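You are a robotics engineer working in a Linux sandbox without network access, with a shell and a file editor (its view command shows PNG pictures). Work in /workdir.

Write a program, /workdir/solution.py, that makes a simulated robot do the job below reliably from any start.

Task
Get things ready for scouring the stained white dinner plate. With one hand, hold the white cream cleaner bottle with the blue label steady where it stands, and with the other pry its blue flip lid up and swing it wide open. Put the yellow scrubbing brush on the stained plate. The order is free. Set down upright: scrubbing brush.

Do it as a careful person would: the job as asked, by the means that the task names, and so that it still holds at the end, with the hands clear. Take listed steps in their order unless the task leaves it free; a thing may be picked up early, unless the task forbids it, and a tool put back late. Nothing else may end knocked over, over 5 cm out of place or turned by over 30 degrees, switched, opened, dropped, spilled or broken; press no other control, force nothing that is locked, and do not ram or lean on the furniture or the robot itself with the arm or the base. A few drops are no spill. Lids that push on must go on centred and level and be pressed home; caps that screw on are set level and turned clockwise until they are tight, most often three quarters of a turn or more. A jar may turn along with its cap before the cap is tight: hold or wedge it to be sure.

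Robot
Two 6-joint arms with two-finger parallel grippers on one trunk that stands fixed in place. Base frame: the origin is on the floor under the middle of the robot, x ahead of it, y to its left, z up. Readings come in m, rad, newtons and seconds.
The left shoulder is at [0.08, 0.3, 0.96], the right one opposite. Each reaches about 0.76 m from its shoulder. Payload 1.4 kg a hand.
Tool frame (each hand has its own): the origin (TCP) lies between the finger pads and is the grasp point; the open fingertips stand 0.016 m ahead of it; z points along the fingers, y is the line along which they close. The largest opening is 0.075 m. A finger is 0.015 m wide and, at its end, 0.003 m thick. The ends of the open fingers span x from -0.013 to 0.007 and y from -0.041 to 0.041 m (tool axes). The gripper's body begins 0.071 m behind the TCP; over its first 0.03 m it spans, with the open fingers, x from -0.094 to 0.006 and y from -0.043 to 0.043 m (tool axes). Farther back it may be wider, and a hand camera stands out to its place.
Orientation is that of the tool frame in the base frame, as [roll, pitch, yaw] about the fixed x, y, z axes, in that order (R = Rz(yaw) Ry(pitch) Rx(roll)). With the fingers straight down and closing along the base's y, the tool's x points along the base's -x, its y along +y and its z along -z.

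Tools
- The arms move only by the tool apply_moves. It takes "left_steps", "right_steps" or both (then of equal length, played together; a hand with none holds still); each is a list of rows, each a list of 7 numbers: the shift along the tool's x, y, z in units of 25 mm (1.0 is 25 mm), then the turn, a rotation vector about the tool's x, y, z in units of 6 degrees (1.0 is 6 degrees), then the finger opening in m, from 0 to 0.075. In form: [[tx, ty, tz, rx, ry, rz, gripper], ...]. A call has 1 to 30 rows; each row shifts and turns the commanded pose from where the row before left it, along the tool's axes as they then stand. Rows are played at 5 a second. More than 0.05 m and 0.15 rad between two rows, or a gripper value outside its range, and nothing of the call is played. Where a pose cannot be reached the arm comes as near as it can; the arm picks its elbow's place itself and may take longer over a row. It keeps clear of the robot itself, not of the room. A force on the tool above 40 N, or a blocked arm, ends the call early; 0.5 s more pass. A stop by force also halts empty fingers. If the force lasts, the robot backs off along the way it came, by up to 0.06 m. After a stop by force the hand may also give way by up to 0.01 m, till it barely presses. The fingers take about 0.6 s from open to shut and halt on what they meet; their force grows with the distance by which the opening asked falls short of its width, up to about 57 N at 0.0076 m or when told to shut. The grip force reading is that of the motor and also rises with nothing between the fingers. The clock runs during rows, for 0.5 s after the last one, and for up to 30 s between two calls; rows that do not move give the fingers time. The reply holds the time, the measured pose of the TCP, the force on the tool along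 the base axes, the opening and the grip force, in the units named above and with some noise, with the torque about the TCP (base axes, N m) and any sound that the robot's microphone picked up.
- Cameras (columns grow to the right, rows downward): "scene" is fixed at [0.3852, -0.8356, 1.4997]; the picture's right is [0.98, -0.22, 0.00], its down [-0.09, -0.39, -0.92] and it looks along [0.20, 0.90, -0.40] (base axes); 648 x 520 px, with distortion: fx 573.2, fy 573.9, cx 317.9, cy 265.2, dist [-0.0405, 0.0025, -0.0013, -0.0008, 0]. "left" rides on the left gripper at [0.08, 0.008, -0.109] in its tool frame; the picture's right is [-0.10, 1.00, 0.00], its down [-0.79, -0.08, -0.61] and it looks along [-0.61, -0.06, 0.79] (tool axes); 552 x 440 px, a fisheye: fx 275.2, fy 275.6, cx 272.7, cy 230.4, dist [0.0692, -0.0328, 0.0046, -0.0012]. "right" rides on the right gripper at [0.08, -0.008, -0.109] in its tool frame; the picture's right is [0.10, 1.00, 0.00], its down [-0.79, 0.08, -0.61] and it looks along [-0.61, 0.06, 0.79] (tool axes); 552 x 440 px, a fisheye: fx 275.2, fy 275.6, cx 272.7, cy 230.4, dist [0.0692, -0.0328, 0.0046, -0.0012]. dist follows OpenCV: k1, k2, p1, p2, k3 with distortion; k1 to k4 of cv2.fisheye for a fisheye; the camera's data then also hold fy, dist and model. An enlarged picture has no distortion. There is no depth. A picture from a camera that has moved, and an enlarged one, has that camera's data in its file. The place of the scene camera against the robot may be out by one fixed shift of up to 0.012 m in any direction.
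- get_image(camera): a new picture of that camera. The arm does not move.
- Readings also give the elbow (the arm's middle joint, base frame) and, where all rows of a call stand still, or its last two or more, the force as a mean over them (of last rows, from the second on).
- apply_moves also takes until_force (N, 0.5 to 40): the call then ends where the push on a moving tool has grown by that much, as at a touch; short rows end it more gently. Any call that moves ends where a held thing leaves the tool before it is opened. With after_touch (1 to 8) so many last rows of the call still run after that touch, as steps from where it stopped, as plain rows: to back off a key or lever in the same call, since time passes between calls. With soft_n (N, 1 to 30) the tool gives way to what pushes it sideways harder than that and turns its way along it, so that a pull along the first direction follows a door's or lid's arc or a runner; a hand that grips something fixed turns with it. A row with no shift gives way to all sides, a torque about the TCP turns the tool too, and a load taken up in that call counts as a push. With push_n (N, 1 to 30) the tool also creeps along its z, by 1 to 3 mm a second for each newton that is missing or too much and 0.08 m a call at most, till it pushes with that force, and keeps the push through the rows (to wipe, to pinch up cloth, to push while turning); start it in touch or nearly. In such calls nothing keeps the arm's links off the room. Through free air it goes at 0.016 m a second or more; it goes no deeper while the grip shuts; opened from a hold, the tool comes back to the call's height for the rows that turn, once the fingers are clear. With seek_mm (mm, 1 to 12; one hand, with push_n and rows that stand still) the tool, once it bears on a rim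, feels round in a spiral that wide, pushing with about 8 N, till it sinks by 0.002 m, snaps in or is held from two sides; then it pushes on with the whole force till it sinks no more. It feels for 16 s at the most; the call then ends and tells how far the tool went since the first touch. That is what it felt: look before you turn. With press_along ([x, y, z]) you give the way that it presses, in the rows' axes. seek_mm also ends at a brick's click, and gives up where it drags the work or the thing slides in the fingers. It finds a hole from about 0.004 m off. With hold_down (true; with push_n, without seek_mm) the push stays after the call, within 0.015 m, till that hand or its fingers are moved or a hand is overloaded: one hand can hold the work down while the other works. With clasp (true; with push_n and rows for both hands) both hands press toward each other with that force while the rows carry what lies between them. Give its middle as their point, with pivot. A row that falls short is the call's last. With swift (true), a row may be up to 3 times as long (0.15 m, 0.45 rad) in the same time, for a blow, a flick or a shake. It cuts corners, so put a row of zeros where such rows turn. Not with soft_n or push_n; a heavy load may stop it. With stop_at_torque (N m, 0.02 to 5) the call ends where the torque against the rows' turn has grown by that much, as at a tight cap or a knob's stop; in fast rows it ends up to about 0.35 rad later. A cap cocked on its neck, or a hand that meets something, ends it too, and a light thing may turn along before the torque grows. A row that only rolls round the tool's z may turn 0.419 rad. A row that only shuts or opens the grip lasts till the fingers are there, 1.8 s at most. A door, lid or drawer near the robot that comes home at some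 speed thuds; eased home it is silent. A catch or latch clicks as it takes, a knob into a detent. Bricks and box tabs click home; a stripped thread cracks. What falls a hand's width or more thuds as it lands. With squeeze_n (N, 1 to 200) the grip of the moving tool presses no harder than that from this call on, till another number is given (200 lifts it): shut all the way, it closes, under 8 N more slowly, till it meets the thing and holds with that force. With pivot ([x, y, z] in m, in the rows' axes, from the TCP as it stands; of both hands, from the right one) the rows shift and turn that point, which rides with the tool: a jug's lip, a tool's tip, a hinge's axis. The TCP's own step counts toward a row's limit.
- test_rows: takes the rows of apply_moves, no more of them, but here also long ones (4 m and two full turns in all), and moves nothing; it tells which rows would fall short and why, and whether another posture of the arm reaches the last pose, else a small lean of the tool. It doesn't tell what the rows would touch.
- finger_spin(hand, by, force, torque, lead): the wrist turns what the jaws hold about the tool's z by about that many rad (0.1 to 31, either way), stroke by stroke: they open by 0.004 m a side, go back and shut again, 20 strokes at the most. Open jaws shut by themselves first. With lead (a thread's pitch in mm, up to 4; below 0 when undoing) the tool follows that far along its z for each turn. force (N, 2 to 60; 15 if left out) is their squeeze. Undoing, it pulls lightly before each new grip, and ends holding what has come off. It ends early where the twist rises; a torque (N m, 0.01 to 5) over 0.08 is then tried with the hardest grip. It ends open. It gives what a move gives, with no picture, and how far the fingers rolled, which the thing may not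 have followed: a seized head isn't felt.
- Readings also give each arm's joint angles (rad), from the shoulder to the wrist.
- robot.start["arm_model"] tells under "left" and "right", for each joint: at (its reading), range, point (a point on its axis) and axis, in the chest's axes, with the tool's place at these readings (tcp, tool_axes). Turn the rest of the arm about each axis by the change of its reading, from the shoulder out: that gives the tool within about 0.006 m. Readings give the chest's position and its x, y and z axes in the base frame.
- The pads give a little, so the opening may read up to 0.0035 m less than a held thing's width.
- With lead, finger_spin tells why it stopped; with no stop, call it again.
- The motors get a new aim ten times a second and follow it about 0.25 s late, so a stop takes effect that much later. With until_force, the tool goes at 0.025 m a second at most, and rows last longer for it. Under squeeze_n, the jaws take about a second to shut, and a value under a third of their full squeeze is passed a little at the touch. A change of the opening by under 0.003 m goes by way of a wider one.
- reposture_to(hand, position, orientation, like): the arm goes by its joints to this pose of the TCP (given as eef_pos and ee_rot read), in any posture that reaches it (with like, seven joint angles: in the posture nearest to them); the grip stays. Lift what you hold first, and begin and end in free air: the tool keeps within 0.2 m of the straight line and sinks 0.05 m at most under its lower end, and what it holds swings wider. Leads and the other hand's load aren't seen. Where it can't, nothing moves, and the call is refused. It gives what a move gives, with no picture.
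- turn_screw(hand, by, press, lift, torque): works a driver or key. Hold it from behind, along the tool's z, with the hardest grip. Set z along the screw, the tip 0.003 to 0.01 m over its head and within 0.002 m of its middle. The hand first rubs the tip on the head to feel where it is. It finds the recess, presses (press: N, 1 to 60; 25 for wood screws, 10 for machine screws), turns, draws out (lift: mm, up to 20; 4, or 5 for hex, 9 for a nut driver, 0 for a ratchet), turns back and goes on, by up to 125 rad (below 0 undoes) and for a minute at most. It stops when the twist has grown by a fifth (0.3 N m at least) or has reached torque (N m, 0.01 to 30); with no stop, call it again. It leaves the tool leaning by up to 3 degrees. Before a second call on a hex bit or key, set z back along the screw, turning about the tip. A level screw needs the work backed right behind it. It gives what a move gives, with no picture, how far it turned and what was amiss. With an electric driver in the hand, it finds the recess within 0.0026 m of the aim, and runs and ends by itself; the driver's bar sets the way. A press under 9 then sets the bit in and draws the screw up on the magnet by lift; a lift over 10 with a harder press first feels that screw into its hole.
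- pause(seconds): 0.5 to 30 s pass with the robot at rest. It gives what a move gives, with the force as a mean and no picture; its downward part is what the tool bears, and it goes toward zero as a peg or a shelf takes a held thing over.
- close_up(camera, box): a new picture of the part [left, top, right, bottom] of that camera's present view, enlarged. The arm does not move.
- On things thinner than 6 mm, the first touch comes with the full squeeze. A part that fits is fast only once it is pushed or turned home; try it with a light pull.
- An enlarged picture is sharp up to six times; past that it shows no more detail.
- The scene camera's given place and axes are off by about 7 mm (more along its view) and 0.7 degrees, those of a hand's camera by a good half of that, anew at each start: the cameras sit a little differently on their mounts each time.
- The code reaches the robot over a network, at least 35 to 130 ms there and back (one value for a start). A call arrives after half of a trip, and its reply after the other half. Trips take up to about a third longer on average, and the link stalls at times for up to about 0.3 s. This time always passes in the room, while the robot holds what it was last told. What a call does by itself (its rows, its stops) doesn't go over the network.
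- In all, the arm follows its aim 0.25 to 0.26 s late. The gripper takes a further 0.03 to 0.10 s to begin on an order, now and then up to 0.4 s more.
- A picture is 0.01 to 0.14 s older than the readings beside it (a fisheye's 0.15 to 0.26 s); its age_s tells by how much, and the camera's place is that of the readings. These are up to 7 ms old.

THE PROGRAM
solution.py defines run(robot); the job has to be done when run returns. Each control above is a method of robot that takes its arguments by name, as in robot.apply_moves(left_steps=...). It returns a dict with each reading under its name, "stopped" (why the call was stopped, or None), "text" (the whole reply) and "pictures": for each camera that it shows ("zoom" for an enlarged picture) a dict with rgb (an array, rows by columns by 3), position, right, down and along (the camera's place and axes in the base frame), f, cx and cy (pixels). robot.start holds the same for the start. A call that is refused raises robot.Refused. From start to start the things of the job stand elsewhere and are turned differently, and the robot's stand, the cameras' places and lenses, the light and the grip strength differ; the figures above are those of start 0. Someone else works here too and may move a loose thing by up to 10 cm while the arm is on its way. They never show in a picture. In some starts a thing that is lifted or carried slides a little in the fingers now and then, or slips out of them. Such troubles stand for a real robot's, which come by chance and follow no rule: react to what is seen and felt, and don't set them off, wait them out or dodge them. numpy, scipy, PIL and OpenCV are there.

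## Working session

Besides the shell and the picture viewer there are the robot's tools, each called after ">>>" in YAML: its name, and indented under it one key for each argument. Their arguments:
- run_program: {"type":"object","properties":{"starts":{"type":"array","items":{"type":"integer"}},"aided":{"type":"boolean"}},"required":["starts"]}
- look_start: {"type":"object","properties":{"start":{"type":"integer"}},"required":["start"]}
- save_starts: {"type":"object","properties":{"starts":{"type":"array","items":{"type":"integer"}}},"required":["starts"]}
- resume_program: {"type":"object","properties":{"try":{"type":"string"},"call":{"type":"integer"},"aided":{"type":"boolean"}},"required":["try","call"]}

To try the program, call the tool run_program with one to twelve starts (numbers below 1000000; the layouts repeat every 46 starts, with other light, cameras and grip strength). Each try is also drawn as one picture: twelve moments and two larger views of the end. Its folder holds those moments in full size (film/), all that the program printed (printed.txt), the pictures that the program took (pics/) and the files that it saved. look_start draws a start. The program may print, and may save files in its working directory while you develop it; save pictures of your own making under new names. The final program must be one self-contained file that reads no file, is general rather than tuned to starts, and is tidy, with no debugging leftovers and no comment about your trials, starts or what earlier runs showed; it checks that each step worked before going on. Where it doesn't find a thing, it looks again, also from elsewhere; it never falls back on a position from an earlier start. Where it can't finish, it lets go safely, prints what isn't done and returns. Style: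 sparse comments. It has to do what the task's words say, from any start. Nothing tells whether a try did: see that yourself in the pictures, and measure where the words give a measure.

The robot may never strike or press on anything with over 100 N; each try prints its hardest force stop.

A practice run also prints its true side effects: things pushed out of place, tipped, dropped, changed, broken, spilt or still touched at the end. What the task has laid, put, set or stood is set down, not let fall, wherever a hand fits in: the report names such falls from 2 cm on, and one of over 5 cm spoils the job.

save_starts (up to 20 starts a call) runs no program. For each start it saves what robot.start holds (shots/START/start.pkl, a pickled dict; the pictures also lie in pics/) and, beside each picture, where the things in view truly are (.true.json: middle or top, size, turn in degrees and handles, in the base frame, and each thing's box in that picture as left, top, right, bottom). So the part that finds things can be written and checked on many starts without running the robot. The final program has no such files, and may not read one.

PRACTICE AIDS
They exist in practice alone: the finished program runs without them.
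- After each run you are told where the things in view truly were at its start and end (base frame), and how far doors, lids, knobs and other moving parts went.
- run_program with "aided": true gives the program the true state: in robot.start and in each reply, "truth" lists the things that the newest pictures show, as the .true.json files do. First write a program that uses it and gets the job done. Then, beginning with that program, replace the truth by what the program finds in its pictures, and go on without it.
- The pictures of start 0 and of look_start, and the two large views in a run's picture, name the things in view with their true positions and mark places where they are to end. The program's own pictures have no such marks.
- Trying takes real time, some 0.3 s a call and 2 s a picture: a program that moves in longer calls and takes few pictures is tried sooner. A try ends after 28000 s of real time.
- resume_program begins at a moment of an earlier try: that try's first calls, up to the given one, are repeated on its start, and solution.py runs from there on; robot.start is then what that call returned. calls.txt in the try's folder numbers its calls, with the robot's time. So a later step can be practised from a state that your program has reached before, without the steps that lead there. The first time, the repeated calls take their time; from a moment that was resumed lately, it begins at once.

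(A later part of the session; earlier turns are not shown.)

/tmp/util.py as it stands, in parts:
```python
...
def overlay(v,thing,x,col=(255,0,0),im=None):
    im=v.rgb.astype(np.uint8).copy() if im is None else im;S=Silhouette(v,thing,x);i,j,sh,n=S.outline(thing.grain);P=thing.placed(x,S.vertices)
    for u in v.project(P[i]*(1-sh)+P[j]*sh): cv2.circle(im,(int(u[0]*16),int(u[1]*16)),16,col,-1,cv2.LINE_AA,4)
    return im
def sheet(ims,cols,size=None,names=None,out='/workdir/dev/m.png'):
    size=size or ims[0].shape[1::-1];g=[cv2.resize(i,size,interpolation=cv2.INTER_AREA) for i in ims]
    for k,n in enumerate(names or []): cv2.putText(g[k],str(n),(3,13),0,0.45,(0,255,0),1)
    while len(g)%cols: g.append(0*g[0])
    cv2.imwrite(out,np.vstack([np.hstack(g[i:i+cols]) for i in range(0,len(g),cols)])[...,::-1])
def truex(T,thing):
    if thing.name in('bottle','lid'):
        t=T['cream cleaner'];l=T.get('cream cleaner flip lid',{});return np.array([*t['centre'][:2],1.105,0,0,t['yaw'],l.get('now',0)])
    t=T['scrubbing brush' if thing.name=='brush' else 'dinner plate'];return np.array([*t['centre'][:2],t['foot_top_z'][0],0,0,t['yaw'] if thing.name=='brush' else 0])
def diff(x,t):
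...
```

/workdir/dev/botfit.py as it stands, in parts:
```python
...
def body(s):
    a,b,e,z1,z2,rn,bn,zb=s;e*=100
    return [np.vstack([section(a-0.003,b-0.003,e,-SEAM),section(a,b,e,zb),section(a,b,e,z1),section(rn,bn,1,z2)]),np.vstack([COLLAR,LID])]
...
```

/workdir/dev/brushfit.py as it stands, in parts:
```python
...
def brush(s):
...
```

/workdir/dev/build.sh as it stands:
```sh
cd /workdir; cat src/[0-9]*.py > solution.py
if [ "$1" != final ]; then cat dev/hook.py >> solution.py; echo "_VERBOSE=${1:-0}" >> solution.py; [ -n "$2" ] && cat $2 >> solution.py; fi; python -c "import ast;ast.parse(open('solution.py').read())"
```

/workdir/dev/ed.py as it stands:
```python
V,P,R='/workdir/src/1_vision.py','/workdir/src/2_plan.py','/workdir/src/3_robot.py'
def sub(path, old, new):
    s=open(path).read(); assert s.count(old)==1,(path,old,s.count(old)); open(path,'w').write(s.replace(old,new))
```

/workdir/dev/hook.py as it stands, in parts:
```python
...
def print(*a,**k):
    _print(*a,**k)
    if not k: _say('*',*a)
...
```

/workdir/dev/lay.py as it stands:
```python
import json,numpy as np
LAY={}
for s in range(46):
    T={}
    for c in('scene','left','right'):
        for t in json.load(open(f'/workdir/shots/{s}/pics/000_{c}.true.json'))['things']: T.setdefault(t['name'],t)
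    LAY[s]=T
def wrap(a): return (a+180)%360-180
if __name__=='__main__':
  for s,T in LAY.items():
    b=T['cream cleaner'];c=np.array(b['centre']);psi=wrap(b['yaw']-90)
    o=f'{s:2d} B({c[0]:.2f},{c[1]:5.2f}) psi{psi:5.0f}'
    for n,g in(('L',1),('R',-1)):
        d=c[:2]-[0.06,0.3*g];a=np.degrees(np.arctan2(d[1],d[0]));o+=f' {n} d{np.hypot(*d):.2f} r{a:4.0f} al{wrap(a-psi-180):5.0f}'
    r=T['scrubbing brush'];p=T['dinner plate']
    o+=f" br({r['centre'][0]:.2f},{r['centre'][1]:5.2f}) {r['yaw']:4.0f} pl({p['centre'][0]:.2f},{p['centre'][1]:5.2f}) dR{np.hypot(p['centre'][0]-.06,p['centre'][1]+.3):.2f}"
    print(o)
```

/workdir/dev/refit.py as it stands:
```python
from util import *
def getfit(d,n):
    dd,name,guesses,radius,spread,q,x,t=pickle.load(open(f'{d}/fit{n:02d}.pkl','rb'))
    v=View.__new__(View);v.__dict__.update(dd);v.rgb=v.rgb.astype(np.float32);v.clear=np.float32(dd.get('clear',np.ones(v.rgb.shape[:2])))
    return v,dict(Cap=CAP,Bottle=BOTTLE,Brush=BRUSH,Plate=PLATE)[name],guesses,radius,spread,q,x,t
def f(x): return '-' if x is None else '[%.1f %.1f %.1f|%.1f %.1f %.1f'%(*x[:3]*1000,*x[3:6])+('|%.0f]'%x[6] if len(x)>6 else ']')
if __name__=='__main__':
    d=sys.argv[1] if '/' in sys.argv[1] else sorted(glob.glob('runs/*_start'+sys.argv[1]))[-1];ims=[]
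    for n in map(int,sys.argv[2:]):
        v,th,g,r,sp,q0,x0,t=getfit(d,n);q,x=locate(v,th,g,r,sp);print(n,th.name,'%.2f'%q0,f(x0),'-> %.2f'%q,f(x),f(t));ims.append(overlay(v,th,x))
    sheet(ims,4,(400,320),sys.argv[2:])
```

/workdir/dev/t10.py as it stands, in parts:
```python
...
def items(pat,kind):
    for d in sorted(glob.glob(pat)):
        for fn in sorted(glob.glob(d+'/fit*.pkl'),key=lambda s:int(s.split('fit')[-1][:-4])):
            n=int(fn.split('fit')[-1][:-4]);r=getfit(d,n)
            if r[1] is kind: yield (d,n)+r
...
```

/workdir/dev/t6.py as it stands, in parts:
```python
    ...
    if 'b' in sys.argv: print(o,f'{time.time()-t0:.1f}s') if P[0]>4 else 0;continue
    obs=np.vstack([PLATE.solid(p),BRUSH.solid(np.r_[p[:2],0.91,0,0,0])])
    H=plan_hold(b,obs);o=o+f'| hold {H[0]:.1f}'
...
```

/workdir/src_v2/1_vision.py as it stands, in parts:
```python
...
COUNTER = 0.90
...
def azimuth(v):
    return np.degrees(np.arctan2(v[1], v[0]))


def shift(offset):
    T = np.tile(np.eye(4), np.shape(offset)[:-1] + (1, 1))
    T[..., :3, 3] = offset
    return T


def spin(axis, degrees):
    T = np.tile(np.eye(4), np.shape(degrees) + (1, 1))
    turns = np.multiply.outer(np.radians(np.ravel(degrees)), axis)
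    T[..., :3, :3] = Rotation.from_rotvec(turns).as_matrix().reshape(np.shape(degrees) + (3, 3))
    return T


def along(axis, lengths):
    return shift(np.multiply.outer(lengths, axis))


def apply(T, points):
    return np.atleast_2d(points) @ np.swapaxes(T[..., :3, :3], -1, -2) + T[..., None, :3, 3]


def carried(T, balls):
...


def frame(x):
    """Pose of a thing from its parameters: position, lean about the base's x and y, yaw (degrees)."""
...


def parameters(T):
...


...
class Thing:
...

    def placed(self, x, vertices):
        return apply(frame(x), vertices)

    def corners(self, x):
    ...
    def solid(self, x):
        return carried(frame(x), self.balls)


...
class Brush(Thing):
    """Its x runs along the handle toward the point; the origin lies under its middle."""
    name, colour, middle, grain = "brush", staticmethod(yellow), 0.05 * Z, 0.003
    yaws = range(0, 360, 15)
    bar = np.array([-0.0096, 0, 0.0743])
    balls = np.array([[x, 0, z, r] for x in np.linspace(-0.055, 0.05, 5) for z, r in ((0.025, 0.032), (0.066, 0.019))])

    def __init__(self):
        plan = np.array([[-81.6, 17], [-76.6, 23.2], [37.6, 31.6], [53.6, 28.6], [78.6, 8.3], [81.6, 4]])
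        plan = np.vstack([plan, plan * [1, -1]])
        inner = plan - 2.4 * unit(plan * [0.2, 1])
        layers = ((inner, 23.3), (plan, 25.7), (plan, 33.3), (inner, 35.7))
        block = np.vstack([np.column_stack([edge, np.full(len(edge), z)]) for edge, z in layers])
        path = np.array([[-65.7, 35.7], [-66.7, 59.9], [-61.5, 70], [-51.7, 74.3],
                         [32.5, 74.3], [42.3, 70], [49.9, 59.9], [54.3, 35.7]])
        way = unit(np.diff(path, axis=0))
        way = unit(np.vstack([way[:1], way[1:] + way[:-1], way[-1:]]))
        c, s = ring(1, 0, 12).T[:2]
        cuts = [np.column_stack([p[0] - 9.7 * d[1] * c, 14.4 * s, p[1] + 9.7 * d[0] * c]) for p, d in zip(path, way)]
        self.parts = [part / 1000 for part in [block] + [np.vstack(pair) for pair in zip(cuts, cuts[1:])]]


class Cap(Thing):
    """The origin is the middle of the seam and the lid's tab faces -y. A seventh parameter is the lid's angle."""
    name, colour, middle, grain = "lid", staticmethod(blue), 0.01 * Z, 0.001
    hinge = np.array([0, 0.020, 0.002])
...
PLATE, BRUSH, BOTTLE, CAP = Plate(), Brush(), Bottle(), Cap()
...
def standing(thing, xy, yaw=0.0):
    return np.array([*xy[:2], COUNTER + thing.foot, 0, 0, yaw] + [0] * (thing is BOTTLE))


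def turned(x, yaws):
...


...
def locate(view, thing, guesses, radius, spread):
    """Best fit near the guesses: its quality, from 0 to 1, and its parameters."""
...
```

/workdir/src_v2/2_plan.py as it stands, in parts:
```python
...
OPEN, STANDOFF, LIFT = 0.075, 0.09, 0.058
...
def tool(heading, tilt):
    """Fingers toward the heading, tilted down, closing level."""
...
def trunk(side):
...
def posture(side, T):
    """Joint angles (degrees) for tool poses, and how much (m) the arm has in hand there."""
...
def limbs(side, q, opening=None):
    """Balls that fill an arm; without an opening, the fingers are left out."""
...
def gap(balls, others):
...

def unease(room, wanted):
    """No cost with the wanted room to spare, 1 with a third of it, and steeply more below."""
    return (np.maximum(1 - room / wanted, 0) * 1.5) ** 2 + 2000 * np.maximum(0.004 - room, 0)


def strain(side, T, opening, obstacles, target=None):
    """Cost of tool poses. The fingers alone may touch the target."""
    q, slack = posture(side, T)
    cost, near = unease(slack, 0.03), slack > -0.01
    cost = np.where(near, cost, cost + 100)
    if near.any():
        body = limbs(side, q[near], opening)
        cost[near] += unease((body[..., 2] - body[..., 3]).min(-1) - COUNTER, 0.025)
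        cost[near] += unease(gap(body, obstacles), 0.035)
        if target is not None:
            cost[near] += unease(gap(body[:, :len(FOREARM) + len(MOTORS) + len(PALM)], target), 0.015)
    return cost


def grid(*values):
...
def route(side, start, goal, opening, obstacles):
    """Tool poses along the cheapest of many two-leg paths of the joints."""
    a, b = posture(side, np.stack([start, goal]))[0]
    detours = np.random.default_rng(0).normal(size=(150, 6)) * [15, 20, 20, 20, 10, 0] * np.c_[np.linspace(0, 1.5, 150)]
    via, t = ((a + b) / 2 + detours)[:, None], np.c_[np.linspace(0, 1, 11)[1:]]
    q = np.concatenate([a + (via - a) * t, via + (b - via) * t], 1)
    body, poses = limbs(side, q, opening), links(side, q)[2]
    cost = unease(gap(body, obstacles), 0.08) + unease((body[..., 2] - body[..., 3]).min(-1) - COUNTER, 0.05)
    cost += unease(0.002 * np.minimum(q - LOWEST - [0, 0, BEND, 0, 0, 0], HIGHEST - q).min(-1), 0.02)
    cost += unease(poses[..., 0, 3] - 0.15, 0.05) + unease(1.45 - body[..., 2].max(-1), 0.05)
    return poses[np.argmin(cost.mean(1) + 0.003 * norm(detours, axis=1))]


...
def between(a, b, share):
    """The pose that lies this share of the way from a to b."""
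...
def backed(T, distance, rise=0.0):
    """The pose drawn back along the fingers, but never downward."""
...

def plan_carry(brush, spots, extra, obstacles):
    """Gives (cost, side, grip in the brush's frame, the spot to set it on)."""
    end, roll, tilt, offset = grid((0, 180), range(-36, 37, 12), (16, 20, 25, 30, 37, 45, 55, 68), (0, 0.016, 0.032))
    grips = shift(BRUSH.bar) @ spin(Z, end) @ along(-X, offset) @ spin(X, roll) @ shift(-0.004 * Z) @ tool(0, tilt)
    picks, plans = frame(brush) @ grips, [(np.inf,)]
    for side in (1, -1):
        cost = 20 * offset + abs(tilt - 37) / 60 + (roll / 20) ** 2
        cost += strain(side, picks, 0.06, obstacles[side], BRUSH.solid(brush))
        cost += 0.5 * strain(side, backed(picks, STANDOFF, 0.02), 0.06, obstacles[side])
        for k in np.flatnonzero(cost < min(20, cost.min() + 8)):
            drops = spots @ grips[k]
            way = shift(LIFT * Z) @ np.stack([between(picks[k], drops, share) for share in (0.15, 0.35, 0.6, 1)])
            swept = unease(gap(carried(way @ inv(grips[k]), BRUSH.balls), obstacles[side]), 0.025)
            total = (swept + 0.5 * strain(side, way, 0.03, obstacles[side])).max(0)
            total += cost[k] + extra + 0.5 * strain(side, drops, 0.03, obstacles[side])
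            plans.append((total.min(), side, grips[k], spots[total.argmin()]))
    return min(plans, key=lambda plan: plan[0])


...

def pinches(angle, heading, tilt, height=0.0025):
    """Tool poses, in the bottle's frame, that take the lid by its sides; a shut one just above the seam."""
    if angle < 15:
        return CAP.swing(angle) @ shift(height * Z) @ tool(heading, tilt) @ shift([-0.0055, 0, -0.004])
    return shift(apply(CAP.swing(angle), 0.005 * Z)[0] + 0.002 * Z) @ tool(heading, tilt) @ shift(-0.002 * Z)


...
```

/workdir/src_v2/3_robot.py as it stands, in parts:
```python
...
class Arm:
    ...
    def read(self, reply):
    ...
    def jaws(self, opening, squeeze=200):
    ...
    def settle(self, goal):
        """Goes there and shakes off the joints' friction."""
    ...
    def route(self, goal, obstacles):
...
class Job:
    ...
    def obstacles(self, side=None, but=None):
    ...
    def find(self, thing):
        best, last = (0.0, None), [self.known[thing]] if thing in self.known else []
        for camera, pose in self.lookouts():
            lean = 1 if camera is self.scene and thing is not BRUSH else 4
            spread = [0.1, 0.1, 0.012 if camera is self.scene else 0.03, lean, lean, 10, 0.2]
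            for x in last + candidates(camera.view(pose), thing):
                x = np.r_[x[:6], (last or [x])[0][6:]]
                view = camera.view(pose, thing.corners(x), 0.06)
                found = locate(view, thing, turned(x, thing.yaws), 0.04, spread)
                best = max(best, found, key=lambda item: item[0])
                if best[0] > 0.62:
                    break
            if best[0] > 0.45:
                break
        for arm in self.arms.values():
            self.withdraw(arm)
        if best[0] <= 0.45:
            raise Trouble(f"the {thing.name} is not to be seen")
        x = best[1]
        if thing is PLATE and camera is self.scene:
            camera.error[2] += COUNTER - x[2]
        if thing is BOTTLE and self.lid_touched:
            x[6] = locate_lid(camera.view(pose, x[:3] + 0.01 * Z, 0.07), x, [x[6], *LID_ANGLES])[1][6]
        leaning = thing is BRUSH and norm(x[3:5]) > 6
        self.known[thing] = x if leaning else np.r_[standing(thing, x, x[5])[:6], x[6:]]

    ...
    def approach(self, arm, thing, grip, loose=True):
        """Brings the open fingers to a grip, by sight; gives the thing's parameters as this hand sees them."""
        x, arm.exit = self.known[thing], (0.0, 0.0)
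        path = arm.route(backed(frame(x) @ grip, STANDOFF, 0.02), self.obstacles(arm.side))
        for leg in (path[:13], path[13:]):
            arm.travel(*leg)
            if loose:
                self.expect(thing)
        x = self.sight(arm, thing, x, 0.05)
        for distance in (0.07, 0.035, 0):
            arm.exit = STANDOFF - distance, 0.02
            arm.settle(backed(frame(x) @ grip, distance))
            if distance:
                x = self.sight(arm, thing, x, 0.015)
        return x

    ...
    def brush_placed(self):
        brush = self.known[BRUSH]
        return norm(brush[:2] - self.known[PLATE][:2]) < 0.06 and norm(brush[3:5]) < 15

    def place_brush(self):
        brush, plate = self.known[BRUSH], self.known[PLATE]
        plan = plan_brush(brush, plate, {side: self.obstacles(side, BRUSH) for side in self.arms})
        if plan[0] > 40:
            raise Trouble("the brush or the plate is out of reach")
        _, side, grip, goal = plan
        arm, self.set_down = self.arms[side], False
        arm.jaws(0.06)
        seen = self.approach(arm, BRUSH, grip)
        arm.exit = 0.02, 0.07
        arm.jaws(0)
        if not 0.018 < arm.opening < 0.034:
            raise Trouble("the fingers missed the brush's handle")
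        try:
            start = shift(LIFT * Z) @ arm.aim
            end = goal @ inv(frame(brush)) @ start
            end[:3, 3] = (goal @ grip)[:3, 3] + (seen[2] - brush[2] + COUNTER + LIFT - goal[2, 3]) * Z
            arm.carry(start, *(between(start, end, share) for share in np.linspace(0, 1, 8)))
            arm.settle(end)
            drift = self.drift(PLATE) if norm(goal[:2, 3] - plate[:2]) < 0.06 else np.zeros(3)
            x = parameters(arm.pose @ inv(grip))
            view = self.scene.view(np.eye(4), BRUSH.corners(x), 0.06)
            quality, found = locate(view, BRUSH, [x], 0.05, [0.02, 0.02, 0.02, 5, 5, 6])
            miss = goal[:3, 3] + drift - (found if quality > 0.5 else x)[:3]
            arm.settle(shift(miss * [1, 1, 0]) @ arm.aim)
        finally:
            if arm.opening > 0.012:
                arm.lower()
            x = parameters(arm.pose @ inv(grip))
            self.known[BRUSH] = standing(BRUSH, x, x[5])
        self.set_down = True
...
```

```bash
cd /workdir; python - <<'E'
import sys;sys.path.insert(0,'dev')
from ed import *
sub(V,'''    def placed(self, x, vertices):
        return apply(frame(x), vertices)
''','''    def pose(self, x):
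        return frame(x)

    def placed(self, x, vertices):
        return apply(self.pose(x), vertices)
''')
sub(V,'return carried(frame(x), self.balls)','return carried(self.pose(x), self.balls)')
sub(V,'''    """Its x runs along the handle toward the point; the origin lies under its middle."""
    name, colour, middle, grain = "brush", staticmethod(yellow), 0.05 * Z, 0.003
    yaws = range(0, 360, 15)
''','''    """Its x runs along the handle toward the point; the origin lies under its middle. A seventh parameter is its roll."""
    name, colour, middle, grain = "brush", staticmethod(yellow), 0.04 * Z, 0.003
    yaws, fallen = range(0, 360, 15), 105.5
''')
sub(V,'''        self.parts = [part / 1000 for part in [block] + [np.vstack(pair) for pair in zip(cuts, cuts[1:])]]
''','''        self.parts = [part / 1000 for part in [block] + [np.vstack(pair) for pair in zip(cuts, cuts[1:])]]

    def pose(self, x):
        side = x[6] / self.fallen
        return frame(x) @ shift([0, 0.04 * side, 0.037 * abs(side)]) @ spin(Y, -4.6 * abs(side)) @ spin(X, x[6])
''')
sub(V,'+ [0] * (thing is BOTTLE))','+ [0] * (thing is not PLATE))')
E
cd dev; cat > t25.py <<'E'
from refit import *
import time
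d='../runs/036_start39';ims=[];names=[]
for n in range(3,101):
    v,th,g,r,sp,q0,x0,t=getfit(d,n)
    if th is not BRUSH or r!=0.04: continue
    x=np.r_[g[0][:6],0];o=[];t0=time.time()
    for roll in(0,BRUSH.fallen,-BRUSH.fallen):
        o.append(locate(v,th,turned(np.r_[x[:6],roll],BRUSH.yaws),r,sp))
    q,x=max(o,key=lambda a:a[0]);print(n,' '.join('%.2f'%a[0] for a in o),f(x),f(t),round(time.time()-t0,1));ims.append(overlay(v,th,x));names.append(n)
sheet(ims[:20],5,(320,256),names[:20])
E
python t25.py
```

```text
3 0.93 0.51 0.50 [552.0 -149.2 901.1|-0.8 0.2 255.0|0] [548.0 -142.0 900.0|0.0 0.0 -105.0] 0.4
11 0.14 0.13 0.16 [620.7 -86.2 902.0|-3.1 -6.9 4.0|-106] [531.0 -137.0 879.0|106.0 0.0 -124.0] 0.4
12 0.43 0.71 0.62 [537.2 -139.0 897.9|-0.4 -1.0 235.9|106] [531.0 -137.0 879.0|106.0 0.0 -124.0] 0.4
13 0.55 0.94 0.75 [555.5 -140.9 927.5|-1.3 -4.7 237.1|106] [531.0 -137.0 879.0|106.0 0.0 -124.0] 0.4
14 0.56 0.94 0.77 [555.4 -140.9 927.5|-1.3 -4.6 237.0|106] [531.0 -137.0 879.0|106.0 0.0 -124.0] 0.5
22 0.30 0.27 0.28 [484.5 -131.1 922.4|1.7 1.7 29.5|-0] [453.0 -86.0 879.0|106.0 0.0 -108.0] 0.4
23 0.45 0.73 0.62 [458.4 -91.4 900.4|-0.1 -0.5 252.4|106] [453.0 -86.0 879.0|106.0 0.0 -108.0] 0.4
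24 0.41 0.71 0.61 [458.1 -95.6 903.1|-0.6 -0.5 252.6|106] [453.0 -86.0 879.0|106.0 0.0 -108.0] 0.4
25 0.55 0.87 0.64 [474.3 -88.6 924.2|-0.4 -3.8 253.8|106] [453.0 -86.0 879.0|106.0 0.0 -108.0] 0.5
26 0.69 0.87 0.75 [474.1 -88.3 924.3|-0.4 -3.9 253.9|106] [453.0 -86.0 879.0|106.0 0.0 -108.0] 0.4
34 0.49 0.83 0.78 [478.5 -89.7 900.0|-0.1 -0.2 264.5|105] [474.0 -85.0 879.0|106.0 0.0 -95.0] 0.4
35 0.61 0.83 0.84 [479.3 -57.7 883.7|-7.8 6.3 85.3|-105] [474.0 -85.0 879.0|106.0 0.0 -95.0] 0.4
43 0.64 0.82 0.78 [466.6 -82.4 897.5|0.1 0.4 262.5|106] [462.0 -81.0 879.0|106.0 0.0 -97.0] 0.4
51 0.63 0.81 0.81 [447.0 -76.5 897.6|0.1 0.2 264.7|106] [442.0 -75.0 879.0|106.0 0.0 -95.0] 0.4
59 0.64 0.82 0.80 [428.6 -73.8 897.8|0.1 0.3 267.2|106] [424.0 -72.0 879.0|106.0 0.0 -93.0] 0.4
67 0.62 0.77 0.72 [415.1 -65.6 895.0|0.5 0.3 262.4|106] [410.0 -68.0 879.0|106.0 0.0 -98.0] 0.4
98 0.62 0.77 0.71 [415.1 -62.7 893.2|0.6 0.5 262.4|106] [410.0 -68.0 879.0|106.0 0.0 -98.0] 0.4
99 0.47 0.77 0.72 [415.2 -65.4 894.9|0.5 0.3 262.4|105] [410.0 -68.0 879.0|106.0 0.0 -98.0] 0.4
100 0.47 0.75 0.70 [415.1 -65.9 894.9|0.8 0.4 262.4|105] [410.0 -68.0 879.0|106.0 0.0 -98.0] 0.5
```

View /workdir/dev/m.png

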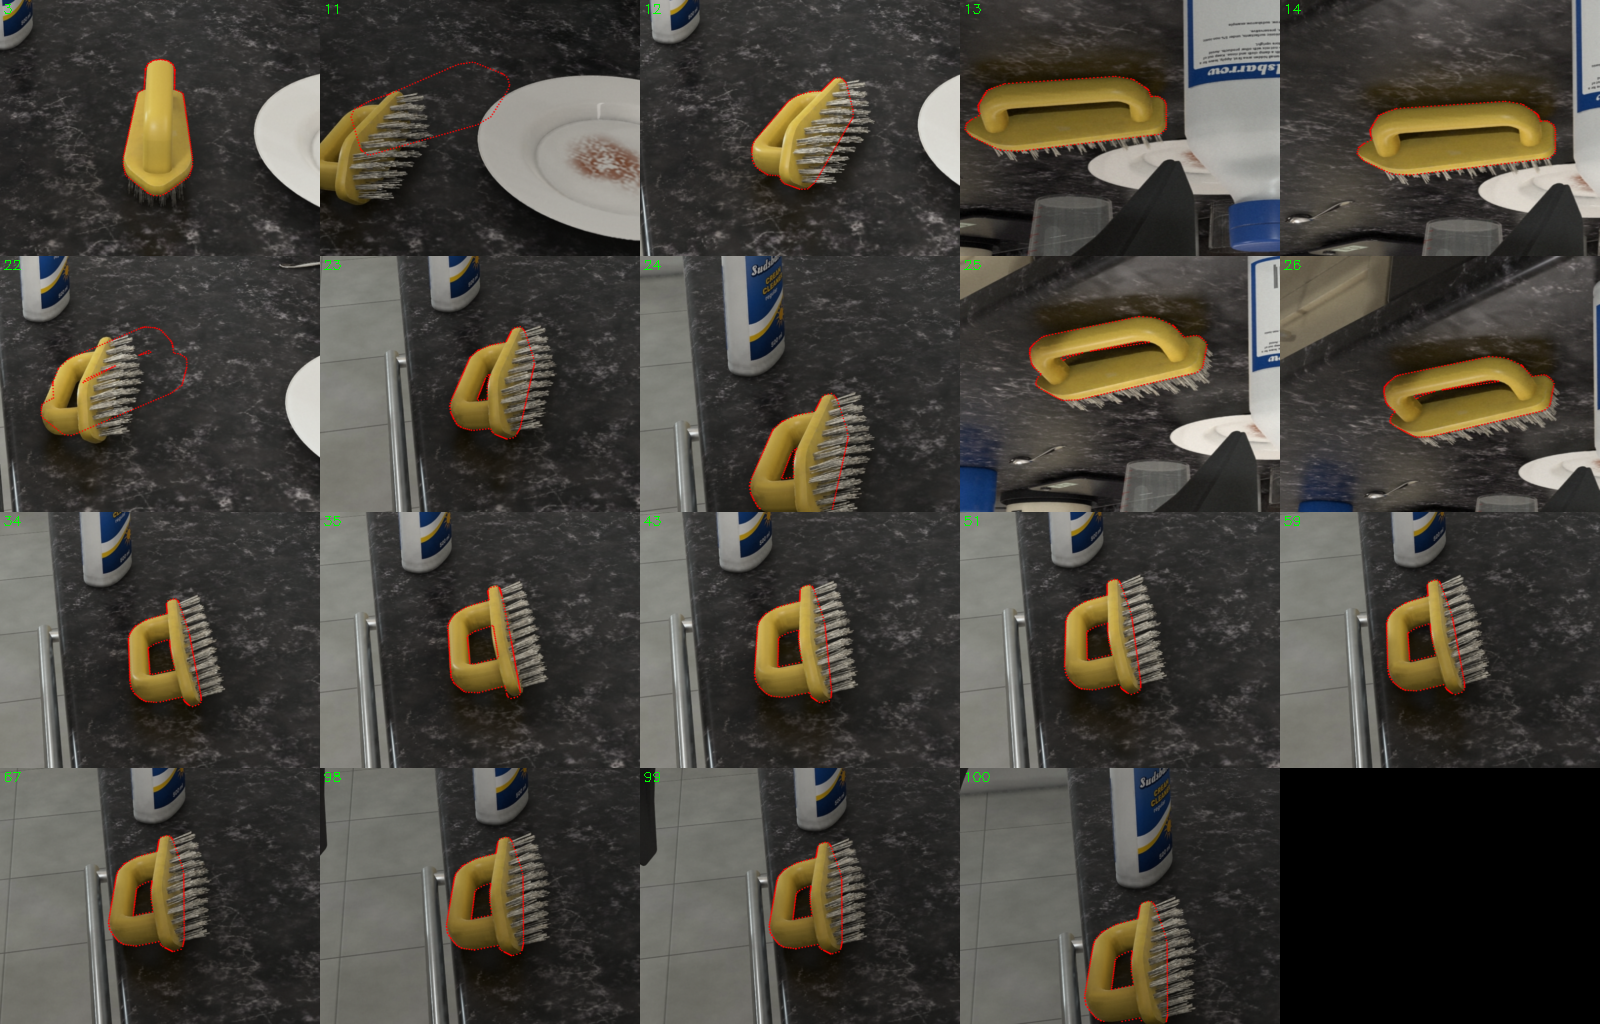

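```bash
cd /workdir; python - <<'E'
import sys;sys.path.insert(0,'dev')
from ed import *
s=open(P).read();a=s.index('def plan_carry');b=s.index('def pinches')
s=s[:a]+'''def brush_grips(brush):
    """Tool poses in the brush's frame and their costs: astride its handle or, if it has fallen, with a finger through it."""
    if BRUSH.upright(brush):
        end, roll, tilt, offset = grid((0, 180), range(-36, 37, 12), (16, 20, 25, 30, 37, 45, 55, 68), (0, 0.016, 0.032))
        grips = spin(Z, end) @ along(-X, offset) @ spin(X, roll) @ shift(-0.004 * Z) @ tool(0, tilt)
        return shift(BRUSH.bar) @ grips, 20 * offset + abs(tilt - 37) / 60 + (roll / 20) ** 2
    skew, tilt, roll = grid(range(-54, 55, 9), (0, 10, 20, 30), (-90, 90))
    grips = spin(X, -np.sign(brush[6]) * tilt) @ tool(skew - 90 * np.sign(brush[6]), 0) @ spin(Z, roll) @ shift(-0.008 * Z)
    return shift(BRUSH.bar) @ grips, (skew / 45) ** 2 + ((tilt - 10) / 20) ** 2


def plan_carry(brush, spots, extra, obstacles):
    """Gives (cost, side, grip in the brush's frame, the spot to set it on)."""
    grips, costs = brush_grips(brush)
    picks, plans = BRUSH.pose(brush) @ grips, [(np.inf,)]
    for side in (1, -1):
        cost = costs + strain(side, picks, 0.06, obstacles[side], BRUSH.solid(brush))
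        cost += 0.5 * strain(side, backed(picks, STANDOFF, 0.02), 0.06, obstacles[side])
        for k in np.flatnonzero(cost < min(20, cost.min() + 8)):
            drops = spots @ grips[k]
            way = shift(LIFT * Z) @ np.stack([between(picks[k], drops, share) for share in (0.15, 0.35, 0.6, 0.8, 1)])
            swept = carried(way @ inv(grips[k]), BRUSH.balls)
            total = unease(np.minimum(gap(swept, obstacles[side]), headroom(swept)), 0.025)
            total = (total + 0.5 * strain(side, way, 0.03, obstacles[side])).max(0)
            total += cost[k] + extra + 0.5 * strain(side, drops, 0.03, obstacles[side])
            plans.append((total.min(), side, grips[k], spots[total.argmin()]))
    return min(plans, key=lambda plan: plan[0])


def plan_brush(brush, plate, obstacles):
    """The carry to the plate or, where no grip suits both ends, to a spot that turns the brush toward it."""
    side = 1 if norm(plate[:3] - trunk(1)) < norm(plate[:3] - trunk(-1)) else -1
    swing, end, short = grid(range(-30, 31, 10), (0, 180), np.linspace(0, 0.05, 6))
    goals = shift([*plate[:2], COUNTER + 0.011]) @ spin(Z, azimuth(plate[:3] - trunk(side)))
    goals, extra = goals @ along(-X, short) @ spin(Z, swing + end), (short / 0.02) ** 2 + abs(swing) / 100
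    best = plan_carry(brush, goals, extra, obstacles) if BRUSH.upright(brush) else (np.inf,)
    if best[0] < 6:
        return best
    moves = product((0, -0.06) if brush[0] > 0.58 else (0,), (0, -0.07, 0.07),
                    (-90, -60, -30, 30, 60, 90) if BRUSH.upright(brush) else range(0, 360, 20))
    spots = [standing(BRUSH, brush[:2] + [dx, dy], brush[5] + turn) for dx, dy, turn in moves]
    extras = [3 + 10 * norm(spot[:2] - brush[:2]) + unease(gap(BRUSH.solid(spot), obstacles[side]), 0.05)
              + (plan_carry(spot, goals[swing == 0], extra[swing == 0], obstacles)[0] if BRUSH.upright(brush) else 0) for spot in spots]
    relay = plan_carry(brush, np.stack([frame(spot) for spot in spots]), np.array(extras), obstacles)
    return min(best, relay, key=lambda plan: plan[0])


'''+s[b:]
open(P,'w').write(s)
sub(P,'''def unease(room''','''def headroom(balls):
    return (balls[..., 2] - balls[..., 3]).min(-1) - COUNTER


def unease(room''')
sub(P,'unease((body[..., 2] - body[..., 3]).min(-1) - COUNTER, 0.025)','unease(headroom(body), 0.025)')
sub(P,'unease((body[..., 2] - body[..., 3]).min(-1) - COUNTER, 0.05)','unease(headroom(body), 0.05)')
sub(V,'''    def pose(self, x):
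        side = x[6]''','''    def upright(self, x):
        return abs(x[6]) < 30

    def pose(self, x):
        side = x[6]''')
E
sed -i "s/t\['yaw'\] if thing.name=='brush' else 0\])/*([t['yaw'],0] if thing.name=='brush' else [0])])/" dev/util.py
sed -i "s/np.r_\[p\[:2\],0.91,0,0,0\]/np.r_[p[:2],0.91,0,0,0,0]/" dev/t6.py
cd dev; cat > t26.py <<'E'
from util import *
from lay import LAY
import time
rng=np.random.default_rng(int(sys.argv[1]));res=[]
def ht(G): return 'h%4.0f t%3.0f r%3.0f'%(azimuth(G[:3,2]),np.degrees(np.arcsin(-G[2,2])),np.degrees(np.arcsin(G[2,1])))
for s,T in LAY.items():
    b,r,p=(truex(T,k) for k in(BOTTLE,BRUSH,PLATE));t0=time.time()
    while 1:
        u=rng.uniform(0,.5);x=r.copy();x[:2]+=u*(p-r)[:2]+rng.normal(size=2)*0.02;x[6]=rng.choice([-1,1])*BRUSH.fallen
        rad=azimuth(p[:3]-trunk(-1));x[5]+=u*wrap(2*(rad-r[5]))/2+rng.normal()*15
        if gap(BRUSH.solid(x),np.vstack([BOTTLE.solid(b),PLATE.solid(p)]))>-0.005: break
    P=plan_brush(x,p,{g:np.vstack([BOTTLE.solid(b),PLATE.solid(p),limbs(-g,posture(-g,shift([.27,-.3*g,1.15])@tool(25*g,48))[0],OPEN)]) for g in(1,-1)})
    up=azimuth(BRUSH.pose(x)[:3,2]);res.append(P[0])
    if P[0]>12 or 'v' in sys.argv: print(s,x[:2].round(2),'handle to %4.0f'%up,'%.1f'%P[0],*((P[1],ht(BRUSH.pose(x)@P[2]),'->',ht(P[3]@P[2]),(P[3][:2,3]-x[:2]).round(2)) if len(P)>1 else ()),'%.1fs'%(time.time()-t0))
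print(np.mean(np.array(res)<12),np.mean(np.array(res)<40))
E
python t26.py 0 v
```

```text
Traceback (most recent call last):
  File "/workdir/dev/t26.py", line 9, in <module>
    u=rng.uniform(0,.5);x=r.copy();x[:2]+=u*(p-r)[:2]+rng.normal(size=2)*0.02;x[6]=rng.choice([-1,1])*BRUSH.fallen
                                             ~^~
ValueError: operands could not be broadcast together with shapes (6,) (7,) 
```

```bash
cd /workdir/dev; sed -i 's/u\*(p-r)\[:2\]/u*(p[:2]-r[:2])/' t26.py; python t26.py 0 v
```

```text
0 [ 0.51 -0.12] handle to  -15 19.2 -1 h  80 t 49 r -5 -> h  40 t -8 r 80 [0.   0.07] 0.1s
1 [ 0.62 -0.11] handle to  -81 12.4 -1 h  21 t 38 r 15 -> h   2 t -0 r-90 [0. 0.] 0.1s
2 [ 0.62 -0.13] handle to   56 63.2 -1 h -29 t 40 r  4 -> h  30 t-14 r 70 [0.   0.07] 0.0s
3 [ 0.49 -0.11] handle to -152 12.6 1 h -49 t 38 r 15 -> h  12 t -0 r-90 [0. 0.] 0.1s
4 [ 0.51 -0.1 ] handle to  -21 12.6 -1 h  82 t 38 r 15 -> h -17 t -0 r-90 [0. 0.] 0.1s
5 [ 0.61 -0.12] handle to  143 13.4 -1 h  40 t 39 r-15 -> h  68 t -0 rnan [0. 0.] 0.1s
6 [ 0.47 -0.  ] handle to  -56 15.4 -1 h  40 t 40 r  5 -> h  60 t -6 r-80 [0.   0.07] 0.1s
7 [ 0.61 -0.03] handle to   34 61.3 1 h -51 t 40 r  4 -> h -32 t-14 r 70 [0. 0.] 0.0s
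8 [ 0.45 -0.1 ] handle to  162 12.8 1 h -91 t 47 r 15 -> h  -4 t -0 r-90 [0. 0.] 0.1s
9 [ 0.51 -0.21] handle to  -32 inf 0.0s
10 [ 0.63 -0.17] handle to  -23 148.0 -1 h  48 t 47 r-14 -> h  15 t-24 r-60 [0.   0.07] 0.0s
11 [0.49 0.05] handle to   79 15.3 1 h -16 t 40 r -5 -> h -37 t -6 r 80 [ 0.   -0.07] 0.1s
12 [ 0.6  -0.14] handle to  139 13.3 -1 h  36 t 39 r-15 -> h -36 t -0 rnan [0. 0.] 0.1s
13 [0.54 0.03] handle to -113 12.4 1 h -11 t 38 r 15 -> h  10 t -0 r-90 [0. 0.] 0.1s
14 [ 0.59 -0.13] handle to  -16 71.6 -1 h  67 t 49 r  4 -> h  40 t-16 r 70 [0.   0.07] 0.1s
15 [ 0.53 -0.26] handle to   69 19.8 -1 h -27 t 40 r -5 -> h  33 t -6 r 80 [0. 0.] 0.1s
16 [ 0.57 -0.15] handle to -152 13.0 -1 h -45 t 47 r 15 -> h  43 t -0 r-90 [0. 0.] 0.1s
17 [ 0.54 -0.1 ] handle to -153 12.5 1 h -50 t 38 r 15 -> h  -9 t -0 r-90 [0. 0.] 0.1s
18 [0.47 0.14] handle to   85 40.2 1 h -14 t 58 r -5 -> h -12 t -8 r 80 [ 0.   -0.07] 0.0s
19 [ 0.55 -0.06] handle to  -81 14.0 -1 h  14 t 40 r  5 -> h  34 t -6 r-80 [0. 0.] 0.0s
20 [ 0.61 -0.08] handle to -135 13.8 -1 h -32 t 39 r 15 -> h  40 t -0 rnan [ 0.   -0.07] 0.1s
21 [ 0.59 -0.15] handle to  -52 12.9 -1 h  51 t 39 r 15 -> h  63 t -0 rnan [0. 0.] 0.1s
22 [ 0.58 -0.07] handle to  134 12.9 -1 h  31 t 39 r-15 -> h  59 t -0 rnan [0. 0.] 0.1s
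23 [ 0.5  -0.01] handle to  -94 12.4 -1 h   9 t 38 r 15 -> h -10 t -0 r-90 [0. 0.] 0.1s
24 [ 0.61 -0.09] handle to  108 12.6 -1 h   5 t 38 r-15 -> h -36 t -0 r 90 [0. 0.] 0.1s
25 [ 0.65 -0.09] handle to  -24 inf 0.0s
26 [ 0.6  -0.17] handle to   63 15.5 -1 h -32 t 40 r -5 -> h   8 t -6 r 80 [ 0.   -0.07] 0.0s
27 [ 0.61 -0.07] handle to  163 13.5 -1 h  61 t 39 r-15 -> h  68 t -0 rnan [-0.06  0.  ] 0.1s
28 [ 0.59 -0.12] handle to   85 12.5 -1 h -18 t 38 r-15 -> h -19 t -0 r 90 [0. 0.] 0.1s
29 [ 0.44 -0.2 ] handle to -120 19.5 1 h -25 t 40 r  5 -> h -44 t -6 r-80 [0.   0.07] 0.1s
30 [ 0.52 -0.07] handle to   72 18.4 1 h -22 t 40 r -5 -> h -53 t -7 r 80 [ 0.   -0.07] 0.1s
31 [ 0.58 -0.06] handle to  142 13.2 -1 h  40 t 38 r-15 -> h  59 t -0 r 90 [0.   0.07] 0.0s
32 [ 0.51 -0.29] handle to   21 187.2 -1 h -65 t 49 r  4 -> h  33 t-14 r 70 [0.   0.07] 0.0s
33 [ 0.53 -0.13] handle to   63 12.9 1 h -40 t 39 r-15 -> h -53 t -0 rnan [0. 0.] 0.0s
34 [ 0.57 -0.15] handle to  161 17.6 -1 h  65 t 40 r -5 -> h  45 t -6 r 80 [0.   0.07] 0.0s
35 [ 0.5  -0.24] handle to   15 273.5 -1 h -56 t 47 r 14 -> h  37 t-24 r 60 [0.   0.07] 0.1s
36 [0.48 0.01] handle to  -54 12.4 -1 h  49 t 38 r 15 -> h -10 t -0 r-90 [0. 0.] 0.1s
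37 [ 0.58 -0.31] handle to -177 14.2 -1 h  45 t 69 r-15 -> h  -5 t -0 r 90 [0. 0.] 0.1s
38 [0.53 0.06] handle to  -33 13.2 -1 h  69 t 39 r 15 -> h  42 t -0 rnan [0. 0.] 0.0s
39 [ 0.58 -0.16] handle to  173 13.6 -1 h  70 t 39 r-15 -> h  57 t -0 rnan [-0.06  0.  ] 0.1s
40 [0.56 0.05] handle to  -19 60.1 -1 h  69 t 40 r -4 -> h  38 t-12 r-70 [0. 0.] 0.0s
41 [ 0.62 -0.18] handle to -173 inf 0.0s
42 [ 0.52 -0.46] handle to  -56 inf 0.0s
43 [ 0.56 -0.24] handle to  -11 209.7 -1 h  64 t 39 r-14 -> h  -4 t-21 r-60 [0.   0.07] 0.0s
44 [ 0.59 -0.2 ] handle to   -3 inf 0.0s
45 [ 0.61 -0.23] handle to -129 13.5 -1 h -26 t 39 r 15 -> h  47 t -0 rnan [0. 0.] 0.1s
0.0 0.6956521739130435/workdir/dev/t26.py:5: RuntimeWarning: invalid value encountered in arcsin
  def ht(G): return 'h%4.0f t%3.0f r%3.0f'%(azimuth(G[:3,2]),np.degrees(np.arcsin(-G[2,2])),np.degrees(np.arcsin(G[2,1])))
```

```bash
cd /workdir; python - <<'E'
import sys;sys.path.insert(0,'dev')
from ed import *
sub(P,'spin(X, -np.sign(brush[6]) * tilt)','spin(X, np.sign(brush[6]) * tilt)')
sub(P,'''        cost = costs + strain(side, picks, 0.06, obstacles[side], BRUSH.solid(brush))
        cost += 0.5 * strain(side, backed(picks, STANDOFF, 0.02), 0.06, obstacles[side])''','''        cost = costs + strain(side, picks, opening, obstacles[side], BRUSH.solid(brush))
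        cost += 0.5 * strain(side, backed(picks, STANDOFF, 0.02), opening, obstacles[side])''')
sub(P,'''    grips, costs = brush_grips(brush)
''','''    grips, costs, opening = brush_grips(brush)
''')
sub(P,'(roll / 20) ** 2\n','(roll / 20) ** 2, 0.06\n')
sub(P,'((tilt - 10) / 20) ** 2\n','((tilt - 10) / 20) ** 2, 0.04\n')
E
cd dev; sed -i 's/np.arcsin(G\[2,1\])/np.arcsin(G[2,1]*.99999)/' t26.py; python t26.py 0 v
```

```text
0 [ 0.51 -0.12] handle to  -15 inf 0.0s
1 [ 0.62 -0.11] handle to  -81 6.6 -1 h  21 t 38 r 15 -> h   2 t -0 r-90 [0. 0.] 0.1s
2 [ 0.62 -0.13] handle to   56 inf 0.0s
3 [ 0.49 -0.11] handle to -152 6.8 1 h -49 t 38 r 15 -> h  12 t -0 r-90 [0. 0.] 0.1s
4 [ 0.51 -0.1 ] handle to  -21 6.9 -1 h  82 t 38 r 15 -> h -17 t -0 r-90 [0. 0.] 0.0s
5 [ 0.61 -0.12] handle to  143 7.6 -1 h  40 t 39 r-15 -> h  68 t -0 r 90 [0. 0.] 0.0s
6 [ 0.47 -0.  ] handle to  -56 7.1 -1 h  47 t 39 r 15 -> h  -0 t -0 r-90 [0. 0.] 0.0s
7 [ 0.61 -0.03] handle to   34 inf 0.0s
8 [ 0.45 -0.1 ] handle to  162 7.1 1 h -91 t 47 r 15 -> h  -4 t -0 r-90 [0. 0.] 0.1s
9 [ 0.51 -0.21] handle to  -32 inf 0.0s
10 [ 0.63 -0.17] handle to  -23 inf 0.0s
11 [0.49 0.05] handle to   79 8.4 1 h -44 t 63 r-15 -> h  11 t -0 r 90 [0. 0.] 0.0s
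12 [ 0.6  -0.14] handle to  139 7.6 -1 h  36 t 39 r-15 -> h -36 t -0 r 90 [0. 0.] 0.1s
13 [0.54 0.03] handle to -113 6.6 1 h -11 t 38 r 15 -> h  10 t -0 r-90 [0. 0.] 0.1s
14 [ 0.59 -0.13] handle to  -16 inf 0.0s
15 [ 0.53 -0.26] handle to   69 7.1 -1 h -34 t 39 r-15 -> h -46 t -0 r 90 [0. 0.] 0.0s
16 [ 0.57 -0.15] handle to -152 7.2 -1 h -45 t 47 r 15 -> h  43 t -0 r-90 [0. 0.] 0.1s
17 [ 0.54 -0.1 ] handle to -153 6.8 1 h -50 t 38 r 15 -> h  -9 t -0 r-90 [0. 0.] 0.1s
18 [0.47 0.14] handle to   85 8.9 1 h -38 t 63 r-15 -> h  17 t -0 r 90 [0. 0.] 0.0s
19 [ 0.55 -0.06] handle to  -81 7.1 -1 h  21 t 39 r 15 -> h  -6 t -0 r-90 [0. 0.] 0.0s
20 [ 0.61 -0.08] handle to -135 8.0 -1 h -32 t 39 r 15 -> h  40 t -0 r-90 [ 0.   -0.07] 0.1s
21 [ 0.59 -0.15] handle to  -52 7.1 -1 h  51 t 39 r 15 -> h  63 t -0 r-90 [0. 0.] 0.0s
22 [ 0.58 -0.07] handle to  134 7.1 -1 h  31 t 39 r-15 -> h  59 t -0 r 90 [0. 0.] 0.0s
23 [ 0.5  -0.01] handle to  -94 6.6 -1 h   9 t 38 r 15 -> h -10 t -0 r-90 [0. 0.] 0.0s
24 [ 0.61 -0.09] handle to  108 6.9 -1 h   5 t 38 r-15 -> h -36 t -0 r 90 [0. 0.] 0.1s
25 [ 0.65 -0.09] handle to  -24 inf 0.0s
26 [ 0.6  -0.17] handle to   63 inf 0.0s
27 [ 0.61 -0.07] handle to  163 7.8 -1 h  61 t 39 r-15 -> h  68 t -0 r 90 [-0.06  0.  ] 0.1s
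28 [ 0.59 -0.12] handle to   85 6.7 -1 h -18 t 38 r-15 -> h -19 t -0 r 90 [0. 0.] 0.0s
29 [ 0.44 -0.2 ] handle to -120 7.3 -1 h  -6 t 56 r 15 -> h -23 t -0 r-90 [0. 0.] 0.0s
30 [ 0.52 -0.07] handle to   72 8.0 1 h -31 t 38 r-15 -> h -12 t -0 r 90 [0. 0.] 0.0s
31 [ 0.58 -0.06] handle to  142 7.4 -1 h  40 t 38 r-15 -> h  59 t -0 r 90 [0.   0.07] 0.0s
32 [ 0.51 -0.29] handle to   21 inf 0.0s
33 [ 0.53 -0.13] handle to   63 7.1 1 h -40 t 39 r-15 -> h -53 t -0 r 90 [0. 0.] 0.0s
34 [ 0.57 -0.15] handle to  161 8.3 -1 h  47 t 56 r-15 -> h -37 t -0 r 90 [0. 0.] 0.0s
35 [ 0.5  -0.24] handle to   15 inf 0.0s
36 [0.48 0.01] handle to  -54 6.6 -1 h  49 t 38 r 15 -> h -10 t -0 r-90 [0. 0.] 0.0s
37 [ 0.58 -0.31] handle to -177 8.5 -1 h  45 t 69 r-15 -> h  -5 t -0 r 90 [0. 0.] 0.1s
38 [0.53 0.06] handle to  -33 7.2 -1 h  69 t 39 r 15 -> h  42 t -0 r-90 [0. 0.] 0.0s
39 [ 0.58 -0.16] handle to  173 7.9 -1 h  70 t 39 r-15 -> h  57 t -0 r 90 [-0.06  0.  ] 0.1s
40 [0.56 0.05] handle to  -19 inf 0.0s
41 [ 0.62 -0.18] handle to -173 16.4 -1 h  70 t 43 r-25 -> h  32 t  8 r 80 [-0.06  0.  ] 0.1s
42 [ 0.52 -0.46] handle to  -56 inf 0.0s
43 [ 0.56 -0.24] handle to  -11 inf 0.0s
44 [ 0.59 -0.2 ] handle to   -3 inf 0.0s
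45 [ 0.61 -0.23] handle to -129 7.6 -1 h -21 t 47 r 15 -> h  58 t -0 r-90 [0. 0.] 0.0s
0.6739130434782609 0.6956521739130435
```

```bash
cd /workdir; python - <<'E'
import sys;sys.path.insert(0,'dev')
from ed import *
sub(R,'''                found = locate(view, thing, turned(x, thing.yaws), 0.04, spread)
                best = max(best, found, key=lambda item: item[0])
''','''                for y, doubt in thing.stances(x):
                    quality, y = locate(view, thing, turned(y, thing.yaws), 0.04, spread)
                    best = max(best, (quality - doubt, y), key=lambda item: item[0])
                    if best[0] > 0.8:
                        break
''')
sub(V,'''    def pose(self, x):
        return frame(x)
''','''    def stances(self, x):
        """The ways it may rest there, each with the doubt that it must overcome."""
        return [(x, 0)]

    def pose(self, x):
        return frame(x)
''')
sub(V,'''    def upright(self, x):''','''    def stances(self, x):
        return [(np.r_[x[:6], side * self.fallen], 0.05 * abs(side)) for side in (0, 1, -1)]

    def upright(self, x):''')
sub(R,'arm.route(backed(frame(x) @ grip, STANDOFF','arm.route(backed(thing.pose(x) @ grip, STANDOFF')
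sub(R,'arm.settle(backed(frame(x) @ grip, distance))','arm.settle(backed(thing.pose(x) @ grip, distance))')
sub(R,"< 0.06 and norm(brush[3:5]) < 15","< 0.06 and norm(brush[3:5]) < 15 and BRUSH.upright(brush)")
sub(R,'''        arm.jaws(0.06)
        seen = self.approach(arm, BRUSH, grip)
        arm.exit = 0.02, 0.07
        arm.jaws(0)
        if not 0.018 <''','''        arm.jaws(0.06 if BRUSH.upright(brush) else 0.04)
        seen = self.approach(arm, BRUSH, grip)
        if BRUSH.upright(brush):
            arm.exit = 0.02, 0.07
        arm.jaws(0)
        if not 0.013 <''')
sub(R,'end = goal @ inv(frame(brush)) @ start','end = goal @ inv(BRUSH.pose(brush)) @ start')
sub(R,'''            x = parameters(arm.pose @ inv(grip))
            view =''','''            x = np.r_[parameters(arm.pose @ inv(grip)), 0]
            view =''')
sub(R,'[0.02, 0.02, 0.02, 5, 5, 6])','[0.02, 0.02, 0.02, 5, 5, 6, 0.2])')
sub(P,"brush[0] > 0.58 else (0,), (0, -0.07, 0.07),","brush[0] > 0.58 else (0,), (0, -0.07, 0.07),")
E
bash dev/build.sh 1; grep -n "frame(" src/3_robot.py | head -30
```

```text
190:        return view if self.holder is None else view.hide(carried(frame(x), self.holder) + [0, 0, 0, 0.004], x[:3])
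286:        arm.settle(frame(seen) @ grip)
302:        end = frame(seen + goal - bottle) @ inv(frame(seen)) @ arm.pose
319:        self.holder = carried(inv(frame(seen)), holder.solid())
330:            _, heading, tilt, turn = plan_stroke(arm.side, x, self.obstacles(but=BOTTLE), carried(frame(x), self.holder))
340:                pinch = frame(x) @ pinches(x[6], heading, tilt, height)
349:            arm.move(*(frame(x) @ CAP.swing(np.linspace(0, turn, 13)[1:]) @ inv(frame(x)) @ arm.aim))
```

>>> resume_program:
  try: "runs/036_start39"
  call: 48
  aided: true

```text
start 39: the program crashed; ended at 75 s after 0 calls; force stops 0; side effects: scrubbing brush tipped; scrubbing brush was dropped, not set down; scrubbing brush was let fall 5 cm into its place; picture: runs/037_start39/film.png
truly, at the start (base frame, m): cream cleaner middle [0.433, 0.152, 1.003], turned 60.0 degrees; cream cleaner flip lid middle [0.433, 0.152, 1.11], turned to -0.0 degrees (shut 0.0, open 150.0); scrubbing brush middle [0.548, -0.142, 0.942], turned -105.0 degrees; dinner plate middle [0.77, -0.187, 0.912], turned -90.0 degrees; dishwasher power button middle [0.395, 0.28, 0.771], slid to -0.0 (shut 0.0, open 0.002); dishwasher program dial middle [0.386, 0.22, 0.777], turned to 0.0 degrees (shut 0.0, open 240.0); dishwasher start button middle [0.395, -0.06, 0.771], slid to -0.0 (shut 0.0, open 0.002); middle cupboard drawer middle [0.606, -0.386, 0.771], slid to 0.0 (shut 0.0, open 0.473); teaspoon middle [0.65, -0.55, 0.907], turned -90.0 degrees
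truly, at the end (base frame, m): cream cleaner middle [0.433, 0.152, 1.003], turned 60.0 degrees; cream cleaner flip lid middle [0.433, 0.152, 1.11], turned to -0.0 degrees (shut 0.0, open 150.0); scrubbing brush middle [0.531, -0.137, 0.926], turned -124.0 degrees; dinner plate middle [0.77, -0.187, 0.912], turned -90.0 degrees; dishwasher program dial middle [0.386, 0.22, 0.777], turned to 0.0 degrees (shut 0.0, open 240.0); dishwasher power button middle [0.395, 0.28, 0.771], slid to -0.0 (shut 0.0, open 0.002)
truly, parts that move: cream cleaner flip lid turns from 0 (shut) to 150 (open) degrees: -0 at the start, -0 to -0 on the way, -0 at the end; dishwasher power button slides from 0 (shut) to 2 (open) mm: -0 at the start, -0 to -0 on the way, -0 at the end; dishwasher program dial turns from 0 (shut) to 240 (open) degrees: 0 at the start, 0 to 0 on the way, 0 at the end; dishwasher start button slides from 0 (shut) to 2 (open) mm: -0 at the start, -0 to -0 on the way, -0 at the end; middle cupboard drawer slides from 0 (shut) to 473 (open) mm: 0 at the start, 0 to 0 on the way, 0 at the end
Traceback (most recent call last):
  File "solution.py", line 1159, in run
    _run(_Spy(robot))
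         ~~~~^^^^^^^
  File "solution.py", line 1121, in __init__
    def __init__(s,r): s._r=r;s.start=r.start;_S['scene']=np.array(r.start['pictures']['scene']['position']);s.Refused=r.Refused
                                                                   ~~~~~~~~~~~~~~~~~~~^^^^^^^^^
KeyError: 'scene'
```

```bash
cd /workdir; sed -i "s/_S\['scene'\]=np.array(r.start\['pictures'\]\['scene'\]\['position'\])/_S['scene']=np.array(r.start.get('pictures',{}).get('scene',{}).get('position',[0.385,-0.836,1.5]))/" dev/hook.py; bash dev/build.sh 1
```

```text
(no output)
```

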